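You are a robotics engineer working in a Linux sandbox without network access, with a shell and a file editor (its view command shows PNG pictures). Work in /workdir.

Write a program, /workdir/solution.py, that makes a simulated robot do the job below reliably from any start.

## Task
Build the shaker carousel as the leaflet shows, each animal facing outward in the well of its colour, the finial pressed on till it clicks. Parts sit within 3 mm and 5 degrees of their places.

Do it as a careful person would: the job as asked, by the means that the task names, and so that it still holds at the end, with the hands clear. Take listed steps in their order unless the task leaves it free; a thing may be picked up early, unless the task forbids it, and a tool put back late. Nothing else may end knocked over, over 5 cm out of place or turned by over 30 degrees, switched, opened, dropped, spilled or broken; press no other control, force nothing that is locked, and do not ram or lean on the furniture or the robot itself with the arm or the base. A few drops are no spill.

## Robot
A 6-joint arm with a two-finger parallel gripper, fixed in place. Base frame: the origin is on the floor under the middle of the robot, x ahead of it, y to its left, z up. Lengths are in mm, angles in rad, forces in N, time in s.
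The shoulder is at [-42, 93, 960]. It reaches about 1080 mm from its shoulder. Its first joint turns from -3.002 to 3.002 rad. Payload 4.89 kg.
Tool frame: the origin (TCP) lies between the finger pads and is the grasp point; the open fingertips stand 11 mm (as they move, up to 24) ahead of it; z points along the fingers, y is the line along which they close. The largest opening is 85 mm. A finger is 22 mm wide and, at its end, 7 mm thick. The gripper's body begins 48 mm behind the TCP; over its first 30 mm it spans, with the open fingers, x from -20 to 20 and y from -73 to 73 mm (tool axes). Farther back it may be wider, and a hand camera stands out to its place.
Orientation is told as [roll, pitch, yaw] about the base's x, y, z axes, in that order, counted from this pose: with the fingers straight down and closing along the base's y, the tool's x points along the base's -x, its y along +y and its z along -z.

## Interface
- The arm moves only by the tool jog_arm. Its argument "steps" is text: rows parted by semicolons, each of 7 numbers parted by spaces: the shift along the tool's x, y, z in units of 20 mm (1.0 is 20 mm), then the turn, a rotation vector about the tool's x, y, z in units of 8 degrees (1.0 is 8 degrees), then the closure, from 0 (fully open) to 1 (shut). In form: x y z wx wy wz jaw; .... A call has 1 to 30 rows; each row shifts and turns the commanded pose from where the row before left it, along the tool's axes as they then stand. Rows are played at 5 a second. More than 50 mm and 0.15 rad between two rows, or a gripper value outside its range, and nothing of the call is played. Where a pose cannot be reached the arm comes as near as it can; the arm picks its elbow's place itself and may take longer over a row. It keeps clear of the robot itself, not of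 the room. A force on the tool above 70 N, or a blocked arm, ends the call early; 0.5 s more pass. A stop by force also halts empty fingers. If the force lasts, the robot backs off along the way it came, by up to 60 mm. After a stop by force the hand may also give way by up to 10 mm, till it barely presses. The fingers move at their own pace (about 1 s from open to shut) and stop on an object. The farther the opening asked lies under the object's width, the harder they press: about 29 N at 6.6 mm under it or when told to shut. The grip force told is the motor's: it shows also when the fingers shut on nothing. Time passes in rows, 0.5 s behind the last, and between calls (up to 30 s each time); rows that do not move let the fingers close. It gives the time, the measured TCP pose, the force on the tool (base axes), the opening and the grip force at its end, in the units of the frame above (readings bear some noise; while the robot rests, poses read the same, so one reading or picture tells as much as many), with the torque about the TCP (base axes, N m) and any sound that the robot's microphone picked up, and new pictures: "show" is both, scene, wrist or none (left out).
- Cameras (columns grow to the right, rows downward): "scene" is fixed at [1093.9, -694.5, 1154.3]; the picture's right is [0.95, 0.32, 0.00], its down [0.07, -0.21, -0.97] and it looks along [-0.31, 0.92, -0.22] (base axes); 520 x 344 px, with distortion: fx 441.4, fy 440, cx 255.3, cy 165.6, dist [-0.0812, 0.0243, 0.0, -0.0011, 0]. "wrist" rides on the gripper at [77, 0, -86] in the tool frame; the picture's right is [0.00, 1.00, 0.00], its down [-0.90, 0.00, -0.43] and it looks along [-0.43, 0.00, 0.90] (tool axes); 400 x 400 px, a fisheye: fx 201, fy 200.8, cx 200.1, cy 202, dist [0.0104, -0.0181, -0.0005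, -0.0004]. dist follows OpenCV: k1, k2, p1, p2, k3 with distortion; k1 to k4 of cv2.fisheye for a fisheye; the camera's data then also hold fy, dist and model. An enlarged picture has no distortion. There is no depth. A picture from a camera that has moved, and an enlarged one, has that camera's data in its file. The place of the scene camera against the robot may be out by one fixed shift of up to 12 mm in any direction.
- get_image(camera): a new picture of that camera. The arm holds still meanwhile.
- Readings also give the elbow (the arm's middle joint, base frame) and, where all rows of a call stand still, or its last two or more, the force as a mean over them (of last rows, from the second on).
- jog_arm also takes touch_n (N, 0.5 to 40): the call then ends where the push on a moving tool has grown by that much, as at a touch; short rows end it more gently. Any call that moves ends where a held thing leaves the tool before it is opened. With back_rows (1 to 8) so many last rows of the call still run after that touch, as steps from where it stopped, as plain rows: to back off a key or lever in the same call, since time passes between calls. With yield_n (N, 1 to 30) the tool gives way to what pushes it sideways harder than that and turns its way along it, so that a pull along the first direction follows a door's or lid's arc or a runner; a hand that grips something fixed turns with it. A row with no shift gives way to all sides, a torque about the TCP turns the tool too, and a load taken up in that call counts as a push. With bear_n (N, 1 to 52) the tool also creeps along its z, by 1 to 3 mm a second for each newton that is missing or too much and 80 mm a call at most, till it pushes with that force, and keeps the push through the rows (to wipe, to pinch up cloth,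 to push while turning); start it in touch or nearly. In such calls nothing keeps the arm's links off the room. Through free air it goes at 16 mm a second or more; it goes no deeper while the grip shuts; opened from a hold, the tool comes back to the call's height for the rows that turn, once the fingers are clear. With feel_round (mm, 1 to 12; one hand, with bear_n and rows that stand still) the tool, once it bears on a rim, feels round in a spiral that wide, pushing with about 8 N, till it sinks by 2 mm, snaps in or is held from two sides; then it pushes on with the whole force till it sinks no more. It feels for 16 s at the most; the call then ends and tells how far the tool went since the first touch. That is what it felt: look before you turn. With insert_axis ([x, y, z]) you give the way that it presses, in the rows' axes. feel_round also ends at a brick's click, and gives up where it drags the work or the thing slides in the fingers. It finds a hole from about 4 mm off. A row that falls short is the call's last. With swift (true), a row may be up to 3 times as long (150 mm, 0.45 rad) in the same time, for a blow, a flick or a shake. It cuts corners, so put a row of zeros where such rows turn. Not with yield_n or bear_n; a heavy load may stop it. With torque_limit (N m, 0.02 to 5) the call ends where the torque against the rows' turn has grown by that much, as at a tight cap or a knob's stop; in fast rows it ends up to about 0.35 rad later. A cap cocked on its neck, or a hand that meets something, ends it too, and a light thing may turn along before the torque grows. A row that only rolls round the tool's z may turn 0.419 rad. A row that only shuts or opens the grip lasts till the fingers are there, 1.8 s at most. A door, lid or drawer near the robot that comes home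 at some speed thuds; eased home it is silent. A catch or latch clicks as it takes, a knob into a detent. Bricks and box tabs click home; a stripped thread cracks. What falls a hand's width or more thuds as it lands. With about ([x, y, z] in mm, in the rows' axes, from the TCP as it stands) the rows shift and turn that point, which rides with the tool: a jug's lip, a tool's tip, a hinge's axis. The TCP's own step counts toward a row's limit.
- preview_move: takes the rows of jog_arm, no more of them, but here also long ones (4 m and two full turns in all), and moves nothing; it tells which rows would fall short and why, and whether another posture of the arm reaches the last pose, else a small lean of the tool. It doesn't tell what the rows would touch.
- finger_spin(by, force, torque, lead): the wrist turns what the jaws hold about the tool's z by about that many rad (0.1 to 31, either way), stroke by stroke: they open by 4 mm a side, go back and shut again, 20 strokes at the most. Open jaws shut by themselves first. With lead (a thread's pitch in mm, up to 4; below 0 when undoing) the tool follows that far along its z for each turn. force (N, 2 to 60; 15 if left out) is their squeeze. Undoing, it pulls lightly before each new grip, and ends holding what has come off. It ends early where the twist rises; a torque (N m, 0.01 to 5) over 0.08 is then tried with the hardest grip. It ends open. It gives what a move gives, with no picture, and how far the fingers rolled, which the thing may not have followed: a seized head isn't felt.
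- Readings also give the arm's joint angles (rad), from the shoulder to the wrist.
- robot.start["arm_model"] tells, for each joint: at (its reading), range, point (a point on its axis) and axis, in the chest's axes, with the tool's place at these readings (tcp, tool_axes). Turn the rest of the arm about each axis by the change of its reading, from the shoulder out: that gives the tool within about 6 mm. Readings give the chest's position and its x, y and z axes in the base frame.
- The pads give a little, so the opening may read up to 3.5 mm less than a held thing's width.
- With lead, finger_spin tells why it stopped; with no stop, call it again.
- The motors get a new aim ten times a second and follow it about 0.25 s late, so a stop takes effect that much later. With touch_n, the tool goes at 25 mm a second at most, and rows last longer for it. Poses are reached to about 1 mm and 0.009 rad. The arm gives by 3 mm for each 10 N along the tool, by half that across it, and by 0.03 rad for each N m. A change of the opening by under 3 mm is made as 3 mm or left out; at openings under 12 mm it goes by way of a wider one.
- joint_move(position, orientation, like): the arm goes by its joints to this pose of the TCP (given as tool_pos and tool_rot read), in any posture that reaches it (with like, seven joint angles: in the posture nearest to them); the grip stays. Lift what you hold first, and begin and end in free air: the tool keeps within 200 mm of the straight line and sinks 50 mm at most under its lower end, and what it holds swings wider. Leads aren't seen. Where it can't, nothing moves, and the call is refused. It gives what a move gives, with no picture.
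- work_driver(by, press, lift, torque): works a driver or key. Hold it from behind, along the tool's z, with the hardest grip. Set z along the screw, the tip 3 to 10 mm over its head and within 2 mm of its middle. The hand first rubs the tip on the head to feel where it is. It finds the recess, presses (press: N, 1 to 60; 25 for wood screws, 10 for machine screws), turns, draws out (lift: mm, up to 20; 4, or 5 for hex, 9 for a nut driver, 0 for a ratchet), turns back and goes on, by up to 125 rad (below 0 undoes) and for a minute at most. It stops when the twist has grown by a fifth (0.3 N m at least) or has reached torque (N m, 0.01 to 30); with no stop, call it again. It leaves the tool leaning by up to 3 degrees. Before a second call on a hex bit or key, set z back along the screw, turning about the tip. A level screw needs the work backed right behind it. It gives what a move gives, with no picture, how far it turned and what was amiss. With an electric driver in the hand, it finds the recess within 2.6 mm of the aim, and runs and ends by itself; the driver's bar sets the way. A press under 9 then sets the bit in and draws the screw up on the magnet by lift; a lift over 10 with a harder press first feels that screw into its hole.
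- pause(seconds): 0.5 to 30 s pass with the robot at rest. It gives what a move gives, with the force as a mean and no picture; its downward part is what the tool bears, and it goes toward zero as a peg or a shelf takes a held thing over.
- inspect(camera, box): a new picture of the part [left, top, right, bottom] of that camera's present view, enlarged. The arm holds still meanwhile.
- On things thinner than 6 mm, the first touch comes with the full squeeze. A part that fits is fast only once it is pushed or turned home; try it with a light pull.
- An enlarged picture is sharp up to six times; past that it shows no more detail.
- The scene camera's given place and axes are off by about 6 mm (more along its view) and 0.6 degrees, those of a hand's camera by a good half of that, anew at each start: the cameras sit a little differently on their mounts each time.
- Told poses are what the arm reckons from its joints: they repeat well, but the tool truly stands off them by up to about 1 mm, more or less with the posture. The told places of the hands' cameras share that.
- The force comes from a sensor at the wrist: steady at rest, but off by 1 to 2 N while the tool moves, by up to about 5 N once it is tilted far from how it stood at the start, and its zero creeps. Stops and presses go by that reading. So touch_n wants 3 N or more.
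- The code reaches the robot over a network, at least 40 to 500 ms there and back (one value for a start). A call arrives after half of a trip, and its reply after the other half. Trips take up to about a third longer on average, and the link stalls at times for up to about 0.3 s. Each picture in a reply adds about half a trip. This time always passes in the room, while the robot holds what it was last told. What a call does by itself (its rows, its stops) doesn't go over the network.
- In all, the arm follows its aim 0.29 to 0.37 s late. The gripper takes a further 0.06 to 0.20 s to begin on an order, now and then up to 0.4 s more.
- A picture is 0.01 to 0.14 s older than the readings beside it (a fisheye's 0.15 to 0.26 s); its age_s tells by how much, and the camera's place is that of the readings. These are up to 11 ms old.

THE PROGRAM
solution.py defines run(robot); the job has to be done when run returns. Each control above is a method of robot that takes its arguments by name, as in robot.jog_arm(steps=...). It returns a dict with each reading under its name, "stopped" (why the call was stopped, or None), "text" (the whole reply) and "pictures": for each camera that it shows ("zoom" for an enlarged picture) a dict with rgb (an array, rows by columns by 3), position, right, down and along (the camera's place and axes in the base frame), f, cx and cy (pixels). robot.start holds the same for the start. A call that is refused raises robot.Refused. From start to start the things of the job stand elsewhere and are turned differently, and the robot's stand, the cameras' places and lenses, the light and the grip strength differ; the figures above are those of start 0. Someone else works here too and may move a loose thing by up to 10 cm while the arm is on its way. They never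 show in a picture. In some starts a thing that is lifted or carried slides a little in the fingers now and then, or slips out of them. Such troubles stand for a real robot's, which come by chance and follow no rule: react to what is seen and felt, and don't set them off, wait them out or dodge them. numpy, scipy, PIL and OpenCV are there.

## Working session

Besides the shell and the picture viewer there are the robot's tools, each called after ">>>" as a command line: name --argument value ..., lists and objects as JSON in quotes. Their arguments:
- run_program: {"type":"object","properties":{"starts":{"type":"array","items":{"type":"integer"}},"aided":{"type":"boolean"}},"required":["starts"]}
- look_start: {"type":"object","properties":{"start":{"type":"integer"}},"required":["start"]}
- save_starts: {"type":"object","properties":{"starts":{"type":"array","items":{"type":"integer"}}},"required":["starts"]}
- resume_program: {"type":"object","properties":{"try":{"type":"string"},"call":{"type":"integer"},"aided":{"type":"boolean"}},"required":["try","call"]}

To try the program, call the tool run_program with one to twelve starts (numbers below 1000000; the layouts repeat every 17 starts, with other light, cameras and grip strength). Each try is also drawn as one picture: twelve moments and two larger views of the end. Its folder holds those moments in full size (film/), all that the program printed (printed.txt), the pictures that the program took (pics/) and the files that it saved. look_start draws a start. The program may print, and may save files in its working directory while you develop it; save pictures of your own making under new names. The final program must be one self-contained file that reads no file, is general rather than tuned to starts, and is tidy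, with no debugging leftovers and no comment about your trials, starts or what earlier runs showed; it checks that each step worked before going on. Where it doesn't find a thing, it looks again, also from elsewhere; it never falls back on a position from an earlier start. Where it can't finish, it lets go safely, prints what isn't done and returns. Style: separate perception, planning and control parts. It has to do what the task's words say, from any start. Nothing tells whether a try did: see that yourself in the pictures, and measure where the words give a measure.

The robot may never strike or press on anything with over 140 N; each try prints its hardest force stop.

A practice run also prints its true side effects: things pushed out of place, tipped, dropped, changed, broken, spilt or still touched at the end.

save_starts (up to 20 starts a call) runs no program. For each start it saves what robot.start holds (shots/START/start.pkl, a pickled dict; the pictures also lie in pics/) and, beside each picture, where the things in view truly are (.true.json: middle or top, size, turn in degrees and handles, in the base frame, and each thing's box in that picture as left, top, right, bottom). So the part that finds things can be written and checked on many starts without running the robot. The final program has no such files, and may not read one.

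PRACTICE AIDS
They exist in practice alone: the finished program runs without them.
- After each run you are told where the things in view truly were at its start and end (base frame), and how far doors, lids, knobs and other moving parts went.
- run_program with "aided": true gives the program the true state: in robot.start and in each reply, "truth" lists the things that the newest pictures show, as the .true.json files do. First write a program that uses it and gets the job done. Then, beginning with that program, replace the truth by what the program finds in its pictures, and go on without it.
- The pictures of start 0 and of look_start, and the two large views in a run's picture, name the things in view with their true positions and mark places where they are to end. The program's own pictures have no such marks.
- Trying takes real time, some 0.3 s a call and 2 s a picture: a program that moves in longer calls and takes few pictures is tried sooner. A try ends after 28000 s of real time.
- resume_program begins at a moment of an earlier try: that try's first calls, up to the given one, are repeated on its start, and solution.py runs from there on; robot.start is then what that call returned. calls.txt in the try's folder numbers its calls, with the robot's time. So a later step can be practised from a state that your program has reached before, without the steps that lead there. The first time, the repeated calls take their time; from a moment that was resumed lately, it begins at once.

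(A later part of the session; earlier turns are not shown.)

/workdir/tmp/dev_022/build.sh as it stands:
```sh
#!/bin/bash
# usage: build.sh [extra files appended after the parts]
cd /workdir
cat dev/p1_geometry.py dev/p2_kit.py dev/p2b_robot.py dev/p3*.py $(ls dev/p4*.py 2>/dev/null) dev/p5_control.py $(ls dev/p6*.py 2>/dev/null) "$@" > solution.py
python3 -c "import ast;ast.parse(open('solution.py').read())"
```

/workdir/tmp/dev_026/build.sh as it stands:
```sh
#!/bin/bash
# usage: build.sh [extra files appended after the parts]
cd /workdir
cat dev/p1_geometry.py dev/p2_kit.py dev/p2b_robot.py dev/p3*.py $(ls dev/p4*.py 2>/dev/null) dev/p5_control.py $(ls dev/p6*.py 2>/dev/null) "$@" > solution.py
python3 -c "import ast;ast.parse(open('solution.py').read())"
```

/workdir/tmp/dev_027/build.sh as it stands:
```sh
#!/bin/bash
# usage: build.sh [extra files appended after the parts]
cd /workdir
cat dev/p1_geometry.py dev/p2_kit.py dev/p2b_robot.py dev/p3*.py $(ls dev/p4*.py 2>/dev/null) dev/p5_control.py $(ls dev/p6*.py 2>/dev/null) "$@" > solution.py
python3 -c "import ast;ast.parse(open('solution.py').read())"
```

```bash
cd /workdir; for r in 028_start224 029_start224 030_start224 028_start223 028_start225 028_start226; do echo $r; grep -A6 "picture confirm:canopy" runs/$r/log.txt | grep -A8 "track confirm" | grep -E "jog_arm" | sed -e 's/ \+/ /g' | cut -c1-110 | head -0; awk '/picture confirm:canopy/{n=0;s=1} s&&/jog_arm/{n++; if(n>=3&&n<=4)print; if(n==4)s=0} /track measure_load canopy|track_load canopy/{print}' runs/$r/log.txt | sed -e 's/ \+/ /g' | cut -c1-130; done
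```

```text
028_start224
[388 p108 77s] jog_arm 2 [894.7, 509.5, 790.2] F [-0.2, 0.5, -0.6] w 27.6 
[389 p108 77s] jog_arm 5 [894.7, 509.6, 819.5] F [-0.1, -0.3, -1.9] w 27.6 
[390 p109 77s] track track_load canopy sup 0.56 at [896.2 510.9 770. ] d [-0. 0.4 0.5] rot [-0. -0.2 -0.1]
[390 p109 77s] refine track_load canopy sup 0.48 at [896.2 510.9 770.1] d [-0. 0.4 0.6] rot [-0. -0.1 -0.1]
[390 p109 77s] refine track_load canopy sup 0.56 at [896.2 510.9 770. ] d [-0. 0.4 0.5] rot [-0. -0.2 4. ]
[390 p109 77s] refine track_load canopy sup 0.56 at [896.2 510.9 770. ] d [-0. 0.4 0.5] rot [-0. -0.2 -4.1]
[390 p109 77s] refine track_load canopy sup 0.50 at [896.2 510.9 770.1] d [-0. 0.4 0.5] rot [-0.1 -0.1 -0.1]
[393 p110 79s] track track_load canopy sup 0.55 at [ 363.4 622.4 1021. ] d [0. 0. 0.1] rot [-0. -0. 0.]
[393 p110 79s] refine track_load canopy sup 0.46 at [ 363.4 622.4 1021. ] d [0. 0. 0.1] rot [0. 0. 0.6]
[393 p110 79s] refine track_load canopy sup 0.55 at [ 363.4 622.3 1021. ] d [0. 0. 0.1] rot [-0. -0. 4.]
[393 p110 79s] refine track_load canopy sup 0.55 at [ 363.4 622.4 1021. ] d [0. 0. 0.1] rot [-0. -0. -4.]
[393 p110 79s] refine track_load canopy sup 0.49 at [ 363.4 622.3 1021.1] d [0. 0. 0.2] rot [-0. 0. -1.8]
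[408 p112 93s] jog_arm 2 [362.1, 620.5, 1003.3] F [-0.3, 0.0, 0.1] w 26.8 
[409 p112 93s] jog_arm 5 [362.3, 620.4, 1032.8] F [-0.5, -0.4, -0.5] w 0.0 stopped in row 5: the held thing left the tool (meas)
029_start224
[502 p156 38s] jog_arm 2 [362.7, 620.8, 1003.0] F [-0.9, -0.3, 0.0] w 26.8 
[503 p156 38s] jog_arm 5 [362.2, 620.5, 1033.2] F [-0.8, -0.3, -1.4] w 26.8 
[504 p157 38s] track track_load canopy sup 0.56 at [362. 620.5 986.5] d [0.1 0.2 0.2] rot [ 0. -0.1 -4.5]
[504 p157 38s] refine track_load canopy sup 0.56 at [362. 620.5 986.5] d [0.1 0.2 0.2] rot [ 0.1 -0.1 3.5]
[504 p157 38s] refine track_load canopy sup 0.56 at [362. 620.5 986.5] d [0.1 0.2 0.2] rot [ 0. -0.1 -0.5]
[504 p157 38s] refine track_load canopy sup 0.46 at [362. 620.5 986.6] d [0.1 0.3 0.3] rot [ 0. -0.2 1.9]
[504 p157 38s] refine track_load canopy sup 0.45 at [362. 620.4 986.6] d [0.1 0.2 0.2] rot [ 0.1 -0.1 0.1]
[506 p158 38s] track track_load canopy sup 0.56 at [554.7 412.8 780.5] d [ 0. -0. 0.] rot [-0. 0. -0.]
[506 p158 38s] refine track_load canopy sup 0.47 at [554.7 412.8 780.5] d [0. 0. 0.] rot [ 0. -0. -0.]
[506 p158 38s] refine track_load canopy sup 0.56 at [554.7 412.8 780.5] d [ 0. -0. 0.] rot [-0. -0. 4.]
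[506 p158 38s] refine track_load canopy sup 0.56 at [554.7 412.8 780.5] d [ 0. -0. 0.] rot [-0. -0. -4.]
[506 p158 38s] refine track_load canopy sup 0.46 at [554.7 412.8 780.5] d [0. 0. 0.1] rot [-0.1 -0. 2.3]
030_start224
[502 p156 39s] jog_arm 2 [362.5, 621.0, 1002.6] F [-0.7, -0.4, 0.0] w 26.4 
[503 p156 39s] jog_arm 5 [362.6, 620.7, 1032.7] F [-1.0, -0.8, -0.2] w 0.0 stopped in row 5: the held thing left the tool (meas)
[601 p199 74s] jog_arm 2 [361.9, 620.6, 1003.1] F [-0.9, -0.6, 0.3] w 26.8 
[602 p199 74s] jog_arm 5 [361.8, 620.7, 1033.1] F [-1.4, -0.8, -1.6] w 26.8 
[603 p200 74s] track track_load canopy sup 0.56 at [361.6 620.3 986.6] d [-0.2 -0. 0.5] rot [-0.1 -0.4 2.8]
[603 p200 74s] refine track_load canopy sup 0.50 at [361.6 620.3 986.6] d [-0.3 -0. 0.5] rot [-0.1 -0.4 -0.5]
[603 p200 74s] refine track_load canopy sup 0.50 at [361.6 620.3 986.6] d [-0.2 -0. 0.5] rot [-0.1 -0.4 0.2]
[603 p200 74s] refine track_load canopy sup 0.56 at [361.6 620.3 986.6] d [-0.2 -0. 0.4] rot [-0.1 -0.4 -1.2]
[603 p200 74s] refine track_load canopy sup 0.48 at [361.6 620.3 986.6] d [-0.2 -0. 0.5] rot [-0.2 -0.4 1.8]
[605 p201 75s] track track_load canopy sup 0.55 at [554.5 412.2 778.8] d [-0. -0. 0.] rot [ 0. -0. -0.]
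[605 p201 75s] refine track_load canopy sup 0.49 at [554.6 412.2 778.8] d [ 0. -0. 0.] rot [-0. 0. -1.]
[605 p201 75s] refine track_load canopy sup 0.55 at [554.5 412.2 778.7] d [-0. -0. -0.] rot [-0. 0. 4.]
[605 p201 75s] refine track_load canopy sup 0.55 at [554.5 412.2 778.7] d [-0. -0. -0.] rot [-0. 0. -4.]
[605 p201 75s] refine track_load canopy sup 0.48 at [554.5 412.2 778.8] d [-0. -0. 0.] rot [-0. -0. 3.2]
[893 p273 221s] jog_arm 2 [556.0, 412.7, 787.1] F [-1.1, -0.3, 0.9] w 26.8 
[894 p273 221s] jog_arm 5 [555.6, 412.5, 816.5] F [-0.8, -0.2, -0.9] w 0.0 stopped in row 5: the held thing left the tool (meas)
[984 p314 247s] jog_arm 2 [554.7, 412.1, 787.8] F [-1.3, -0.4, 1.1] w 26.8 
[985 p314 247s] jog_arm 5 [555.0, 412.0, 817.8] F [-1.2, -0.2, -2.0] w 26.8 
[986 p315 247s] track track_load canopy sup 0.56 at [555.2 412.2 770.3] d [0. 0. 0.1] rot [-0.1 -0.2 -4. ]
[986 p315 247s] refine track_load canopy sup 0.56 at [555.2 412.2 770.3] d [0. 0. 0.1] rot [-0. -0.2 4. ]
[986 p315 247s] refine track_load canopy sup 0.56 at [555.2 412.2 770.3] d [0. 0. 0.1] rot [-0. -0.2 0. ]
[986 p315 247s] refine track_load canopy sup 0.48 at [555.2 412.2 770.4] d [0. 0. 0.2] rot [-0.1 -0.2 0.1]
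[986 p315 247s] refine track_load canopy sup 0.46 at [555.2 412.2 770.3] d [0. 0. 0.1] rot [-0. -0.2 -0.1]
[988 p316 248s] track track_load canopy sup 0.57 at [ 363.3 621. 1019.4] d [-0. 0. -0.] rot [ 0. -0. 0.]
[988 p316 248s] refine track_load canopy sup 0.48 at [ 363.3 621. 1019.4] d [-0. 0.1 0. ] rot [ 0. -0. 0.]
[988 p316 248s] refine track_load canopy sup 0.57 at [ 363.3 621. 1019.4] d [-0. 0. -0.] rot [ 0. -0. 4.]
[988 p316 248s] refine track_load canopy sup 0.57 at [ 363.3 621. 1019.4] d [-0. 0. -0.] rot [ 0. 0. -4.]
[988 p316 248s] refine track_load canopy sup 0.50 at [ 363.3 621. 1019.4] d [-0. 0. 0.] rot [0. 0. 0.1]
028_start223
[383 p105 72s] jog_arm 2 [1035.1, 392.0, 787.6] F [1.5, -0.2, 0.6] w 27.5 
[384 p105 72s] jog_arm 5 [1035.5, 391.8, 816.9] F [1.5, -0.2, -1.0] w 27.5 
[385 p106 72s] track track_load canopy sup 0.49 at [1044.2 393.1 769.9] d [-0.5 0.2 0.6] rot [-0.1 0.2 -0.5]
[385 p106 72s] refine track_load canopy sup 0.48 at [1044.1 393.1 770. ] d [-0.6 0.2 0.6] rot [-0.1 0.2 7.4]
[385 p106 72s] refine track_load canopy sup 0.49 at [1044.1 393.1 770. ] d [-0.5 0.2 0.6] rot [-0.1 0.2 3.5]
[385 p106 72s] refine track_load canopy sup 0.49 at [1044.1 393.1 770. ] d [-0.6 0.2 0.6] rot [-0. 0.2 -4.5]
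[385 p106 72s] refine track_load canopy sup 0.49 at [1044.1 393.1 770. ] d [-0.6 0.2 0.6] rot [-0. 0.2 -8.5]
[388 p107 75s] track track_load canopy sup 0.50 at [ 504.6 551.2 1019. ] d [ 0.2 -0.6 -0.7] rot [-0.2 0.7 -0.8]
[388 p107 75s] refine track_load canopy sup 0.47 at [ 504.5 551.9 1019.5] d [ 0.1 0.1 -0.1] rot [0.1 0. 8. ]
[388 p107 75s] refine track_load canopy sup 0.47 at [ 504.5 551.9 1019.5] d [ 0.1 0.1 -0.1] rot [0.1 0. 4. ]
[388 p107 75s] refine track_load canopy sup 0.48 at [ 504.4 551.9 1019.5] d [ 0.1 0.1 -0.2] rot [ 0.1 0. -3.9]
[388 p107 75s] refine track_load canopy sup 0.48 at [ 504.4 552. 1019.5] d [ 0.1 0.1 -0.2] rot [ 0.1 0. -7.9]
[403 p109 90s] jog_arm 2 [505.3, 555.4, 1003.7] F [0.8, 0.6, 0.9] w 27.5 
[404 p109 90s] jog_arm 5 [505.3, 555.5, 1033.6] F [0.0, 1.4, -0.9] w 27.5 
[405 p110 90s] track track_load canopy sup 0.54 at [505.1 555.2 986.4] d [-0.2 0.2 0. ] rot [-0.3 0.1 0.1]
[405 p110 90s] refine track_load canopy sup 0.43 at [505. 555.3 986.5] d [-0.3 0.2 0.1] rot [-0.3 0.1 -4.4]
[405 p110 90s] refine track_load canopy sup 0.54 at [505.1 555.2 986.4] d [-0.2 0.2 0. ] rot [-0.3 0.1 4.1]
[405 p110 90s] refine track_load canopy sup 0.54 at [505.1 555.2 986.4] d [-0.3 0.2 0. ] rot [-0.3 0.1 -3.9]
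[405 p110 90s] refine track_load canopy sup 0.43 at [505.1 555.3 986.5] d [-0.3 0.2 0.1] rot [-0.2 0.1 -0.6]
[407 p111 91s] track track_load canopy sup 0.56 at [732.4 383.6 781.3] d [ 0. -0. 0.] rot [ 0. -0. -0.]
[407 p111 91s] refine track_load canopy sup 0.48 at [732.4 383.6 781.3] d [-0. -0. 0.1] rot [ 0.1 -0.1 -2.6]
[407 p111 91s] refine track_load canopy sup 0.56 at [732.4 383.6 781.3] d [ 0. -0. 0.] rot [ 0.1 -0. 4. ]
[407 p111 91s] refine track_load canopy sup 0.56 at [732.4 383.6 781.3] d [ 0. -0. 0.] rot [ 0. -0. -4.]
[407 p111 91s] refine track_load canopy sup 0.45 at [732.4 383.6 781.3] d [0. 0. 0.] rot [ 0.1 -0. -0.6]
[669 p172 223s] jog_arm 2 [731.0, 385.0, 786.7] F [0.3, 0.3, 0.3] w 28.2 
[670 p172 223s] jog_arm 5 [730.8, 385.0, 817.2] F [0.2, 1.1, -1.2] w 28.2 
[671 p173 223s] track track_load canopy sup 0.56 at [730.7 385. 771.2] d [-0. 0.4 0.2] rot [-0. -0.3 0.1]
[671 p173 223s] refine track_load canopy sup 0.48 at [730.7 385. 771.2] d [-0. 0.4 0.2] rot [ 0. -0.3 1.7]
[671 p173 223s] refine track_load canopy sup 0.56 at [730.7 385. 771.2] d [-0. 0.4 0.2] rot [-0. -0.3 4.1]
[671 p173 223s] refine track_load canopy sup 0.56 at [730.7 385. 771.2] d [-0. 0.4 0.2] rot [-0. -0.3 -3.9]
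[671 p173 223s] refine track_load canopy sup 0.45 at [730.7 385. 771.2] d [-0. 0.4 0.2] rot [-0. -0.3 -0.2]
[673 p174 224s] track track_load canopy sup 0.53 at [ 504.5 554.1 1017.8] d [ 0. 0. -0.] rot [-0. 0. 0.]
[673 p174 224s] refine track_load canopy sup 0.47 at [ 504.5 554.1 1017.9] d [0. 0. 0.] rot [0. 0. 1.5]
[673 p174 224s] refine track_load canopy sup 0.53 at [ 504.5 554.1 1017.8] d [ 0. 0. -0.] rot [-0. 0. 4.1]
[673 p174 224s] refine track_load canopy sup 0.53 at [ 504.5 554.1 1017.8] d [ 0. 0. -0.] rot [-0. 0. -4.]
[673 p174 224s] refine track_load canopy sup 0.47 at [ 504.5 554.1 1017.9] d [0. 0. 0.] rot [ 0. 0. -1.7]
028_start225
[444 p126 88s] jog_arm 2 [962.6, 502.5, 788.0] F [2.8, -1.7, -0.1] w 27.9 
[445 p126 88s] jog_arm 5 [963.0, 502.5, 818.2] F [2.6, -0.9, -1.4] w 27.9 
[446 p127 88s] track track_load canopy sup 0.51 at [970.7 504.3 770. ] d [0.3 1.5 0. ] rot [0.1 0.4 0.1]
[446 p127 88s] refine track_load canopy sup 0.51 at [970.7 504.3 770. ] d [0.3 1.5 0.1] rot [0.1 0.4 8.2]
[446 p127 88s] refine track_load canopy sup 0.51 at [970.7 504.3 770. ] d [0.3 1.5 0.1] rot [0.1 0.4 4.1]
[446 p127 88s] refine track_load canopy sup 0.51 at [970.7 504.3 770. ] d [0.3 1.5 0.1] rot [ 0.2 0.4 -3.9]
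[446 p127 88s] refine track_load canopy sup 0.51 at [970.7 504.3 770. ] d [0.3 1.5 0.1] rot [ 0.2 0.4 -7.9]
[449 p128 89s] track track_load canopy sup 0.54 at [ 413.2 564.4 1019.7] d [ 0. -0.1 -0. ] rot [ 0. 0.2 -0.2]
[449 p128 89s] refine track_load canopy sup 0.54 at [ 413.2 564.4 1019.7] d [ 0. -0.1 -0. ] rot [0. 0.2 7.8]
[449 p128 90s] refine track_load canopy sup 0.54 at [ 413.2 564.4 1019.7] d [ 0. -0.1 -0. ] rot [0. 0.2 3.8]
[449 p128 90s] refine track_load canopy sup 0.54 at [ 413.2 564.4 1019.7] d [ 0. -0.1 -0. ] rot [ 0. 0.2 -4.2]
[449 p128 90s] refine track_load canopy sup 0.53 at [ 413.2 564.4 1019.7] d [ 0. -0.1 -0. ] rot [ 0. 0.2 -8.2]
[464 p130 104s] jog_arm 2 [414.1, 566.6, 1003.9] F [-0.4, -1.0, 1.9] w 27.9 
[465 p130 104s] jog_arm 5 [414.1, 566.5, 1033.4] F [0.0, -0.9, -0.8] w 27.9 
[466 p131 105s] track track_load canopy sup 0.57 at [412.8 567. 986.6] d [-0.9 0.9 0. ] rot [-0.6 0.3 0.2]
[466 p131 105s] refine track_load canopy sup 0.47 at [412.8 567. 986.6] d [-0.9 1. 0.1] rot [-0.6 0.2 0.3]
[466 p131 105s] refine track_load canopy sup 0.58 at [412.8 567. 986.6] d [-0.9 0.9 0. ] rot [-0.6 0.3 4.2]
[466 p131 105s] refine track_load canopy sup 0.58 at [412.8 567. 986.6] d [-0.9 0.9 0.1] rot [-0.6 0.3 -3.8]
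[466 p131 105s] refine track_load canopy sup 0.49 at [412.8 567. 986.7] d [-0.9 0.9 0.1] rot [-0.5 0.3 0.7]
[468 p132 105s] track track_load canopy sup 0.58 at [667.4 442.7 781.6] d [ 0. -0. -0.] rot [-0. -0. 0.]
[468 p132 105s] refine track_load canopy sup 0.47 at [667.4 442.7 781.5] d [ 0. -0. -0.] rot [0. 0. 2.7]
[468 p132 105s] refine track_load canopy sup 0.58 at [667.4 442.7 781.6] d [ 0. -0. 0.] rot [-0. -0. 4.]
[468 p132 105s] refine track_load canopy sup 0.58 at [667.4 442.7 781.6] d [ 0. -0. 0.] rot [-0. -0. -4.]
[468 p132 105s] refine track_load canopy sup 0.49 at [667.4 442.7 781.6] d [0. 0. 0.1] rot [-0. -0.1 -0. ]
[754 p204 254s] jog_arm 2 [666.8, 444.2, 787.6] F [-0.1, -0.3, 0.8] w 26.8 
[755 p204 254s] jog_arm 5 [666.4, 443.9, 817.4] F [-0.4, 0.3, -1.3] w 26.8 
[756 p205 254s] track track_load canopy sup 0.58 at [666.2 445.3 770.6] d [-0.1 2. 0.4] rot [ 0. 0.3 -0.4]
[756 p205 254s] refine track_load canopy sup 0.58 at [666.2 445.3 770.6] d [-0.1 2. 0.4] rot [-0. 0.3 7.6]
[756 p205 254s] refine track_load canopy sup 0.58 at [666.2 445.3 770.6] d [-0.1 2. 0.4] rot [0. 0.3 3.6]
[756 p205 254s] refine track_load canopy sup 0.58 at [666.2 445.3 770.6] d [-0.1 2. 0.4] rot [ 0. 0.3 -4.4]
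[756 p205 254s] refine track_load canopy sup 0.48 at [666.2 445.3 770.6] d [-0.1 2. 0.5] rot [ 0. 0.3 -3.1]
[758 p206 254s] track track_load canopy sup 0.56 at [ 412.8 566. 1019.4] d [-0. 0. 0.] rot [-0. 0. -0.]
[758 p206 255s] refine track_load canopy sup 0.47 at [ 412.8 566. 1019.4] d [-0. 0. 0.] rot [-0. -0. 0.]
[758 p206 255s] refine track_load canopy sup 0.56 at [ 412.8 566. 1019.4] d [-0. -0. 0.] rot [0. 0. 4.]
[758 p206 255s] refine track_load canopy sup 0.56 at [ 412.8 566. 1019.4] d [-0. 0. 0.] rot [-0. 0. -4.]
[758 p206 255s] refine track_load canopy sup 0.47 at [ 412.8 566. 1019.4] d [-0. 0.1 0. ] rot [-0. -0. -2.7]
028_start226
[381 p106 70s] jog_arm 2 [944.5, 534.5, 789.6] F [-0.6, 0.0, 1.7] w 28.1 
[382 p106 70s] jog_arm 5 [944.4, 534.6, 818.4] F [-0.4, 0.5, 0.1] w 28.1 
[383 p107 70s] track track_load canopy sup 0.53 at [950.1 538.5 769.7] d [ 0.2 -0.3 0.5] rot [-0. -0. 0.3]
[383 p107 70s] refine track_load canopy sup 0.52 at [950.1 538.5 769.7] d [ 0.2 -0.3 0.5] rot [-0. -0. 8.3]
[383 p107 70s] refine track_load canopy sup 0.52 at [950.1 538.5 769.7] d [ 0.2 -0.3 0.5] rot [-0. -0. 4.3]
[383 p107 70s] refine track_load canopy sup 0.53 at [950.1 538.5 769.7] d [ 0.2 -0.3 0.5] rot [-0. -0. -3.7]
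[383 p107 70s] refine track_load canopy sup 0.53 at [950.1 538.5 769.7] d [ 0.2 -0.3 0.5] rot [-0. -0. -7.7]
[386 p108 72s] track track_load canopy sup 0.55 at [ 456.2 608.1 1019.3] d [ 0.1 0.1 -0.1] rot [-0. -0. -0.1]
[386 p108 72s] refine track_load canopy sup 0.55 at [ 456.2 608.1 1019.3] d [ 0.1 0.1 -0.1] rot [-0. -0. 7.9]
[386 p108 72s] refine track_load canopy sup 0.55 at [ 456.2 608.1 1019.3] d [ 0.1 0.1 -0.1] rot [-0. -0. 3.9]
[386 p108 72s] refine track_load canopy sup 0.55 at [ 456.2 608.1 1019.3] d [ 0.1 0.1 -0.1] rot [-0. -0. -4.1]
[386 p108 72s] refine track_load canopy sup 0.55 at [ 456.2 608.1 1019.3] d [ 0.1 0.1 -0.1] rot [-0. -0. -8.]
[401 p110 87s] jog_arm 2 [455.8, 607.6, 1003.8] F [-0.8, 0.3, 0.2] w 28.1 
[402 p110 87s] jog_arm 5 [455.9, 607.8, 1033.8] F [-0.6, -0.1, -1.5] w 28.1 
[403 p111 87s] track track_load canopy sup 0.56 at [455.8 607.8 987. ] d [ 0.1 -0.3 0.5] rot [ 0.1 -0.1 -0. ]
[403 p111 87s] refine track_load canopy sup 0.47 at [455.8 607.8 987. ] d [ 0.1 -0.3 0.5] rot [ 0.1 -0.1 0. ]
[403 p111 87s] refine track_load canopy sup 0.56 at [455.8 607.8 987. ] d [ 0.1 -0.3 0.5] rot [ 0.1 -0.1 4. ]
[403 p111 87s] refine track_load canopy sup 0.56 at [455.8 607.8 987. ] d [ 0.1 -0.3 0.5] rot [ 0.1 -0.1 -4. ]
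[403 p111 87s] refine track_load canopy sup 0.46 at [455.8 607.8 987. ] d [ 0.1 -0.3 0.5] rot [ 0.1 -0.1 0.1]
[405 p112 87s] track track_load canopy sup 0.58 at [621.3 377.5 781.5] d [ 0. 0. -0.] rot [ 0. -0. 0.]
[405 p112 87s] refine track_load canopy sup 0.49 at [621.3 377.5 781.5] d [0. 0. 0.1] rot [ 0. 0. -0.1]
[405 p112 87s] refine track_load canopy sup 0.58 at [621.3 377.5 781.5] d [ 0. 0. -0.] rot [ 0. -0. 4.]
[405 p112 87s] refine track_load canopy sup 0.58 at [621.3 377.5 781.5] d [ 0. 0. -0.] rot [ 0. -0. -4.]
[405 p112 87s] refine track_load canopy sup 0.50 at [621.3 377.5 781.5] d [0. 0. 0.1] rot [ 0. -0. 0.2]
[666 p173 224s] jog_arm 2 [622.6, 380.1, 787.2] F [-0.7, 0.0, -0.1] w 27.8 
[667 p173 224s] jog_arm 5 [622.3, 380.0, 817.3] F [-0.5, -0.3, -2.0] w 27.8 
[668 p174 224s] track track_load canopy sup 0.59 at [622.2 379.9 770.9] d [-0.4 -0. 0.3] rot [ 0.1 -0. -0. ]
[668 p174 225s] refine track_load canopy sup 0.47 at [622.2 379.9 770.9] d [-0.3 -0. 0.4] rot [0.1 0. 0.5]
[668 p174 225s] refine track_load canopy sup 0.59 at [622.2 379.9 770.9] d [-0.4 -0. 0.3] rot [ 0.1 -0. 4. ]
[668 p174 225s] refine track_load canopy sup 0.59 at [622.2 379.9 770.9] d [-0.4 -0. 0.3] rot [ 0.1 -0. -4. ]
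[668 p174 225s] refine track_load canopy sup 0.51 at [622.2 379.9 771. ] d [-0.3 -0. 0.4] rot [ 0.1 -0. 2.7]
[670 p175 225s] track track_load canopy sup 0.57 at [ 456.3 608.1 1019.6] d [ 0. 0. -0.1] rot [ 0. -0. -0.]
[670 p175 225s] refine track_load canopy sup 0.43 at [ 456.4 608.1 1019.7] d [ 0. 0. -0.] rot [0. 0. 0.5]
[670 p175 225s] refine track_load canopy sup 0.57 at [ 456.3 608.1 1019.6] d [ 0. 0. -0.1] rot [ 0. -0. 4.]
[670 p175 225s] refine track_load canopy sup 0.57 at [ 456.3 608.1 1019.6] d [ 0. 0. -0.1] rot [ 0. -0. -4.]
[670 p175 225s] refine track_load canopy sup 0.49 at [ 456.4 608.1 1019.7] d [0. 0. 0.] rot [0. 0. 2.8]
```

```bash
cd /workdir; cp -r dev tmp/dev_030; dev/build.sh dev/harness.py
```

```text
(no output)
```

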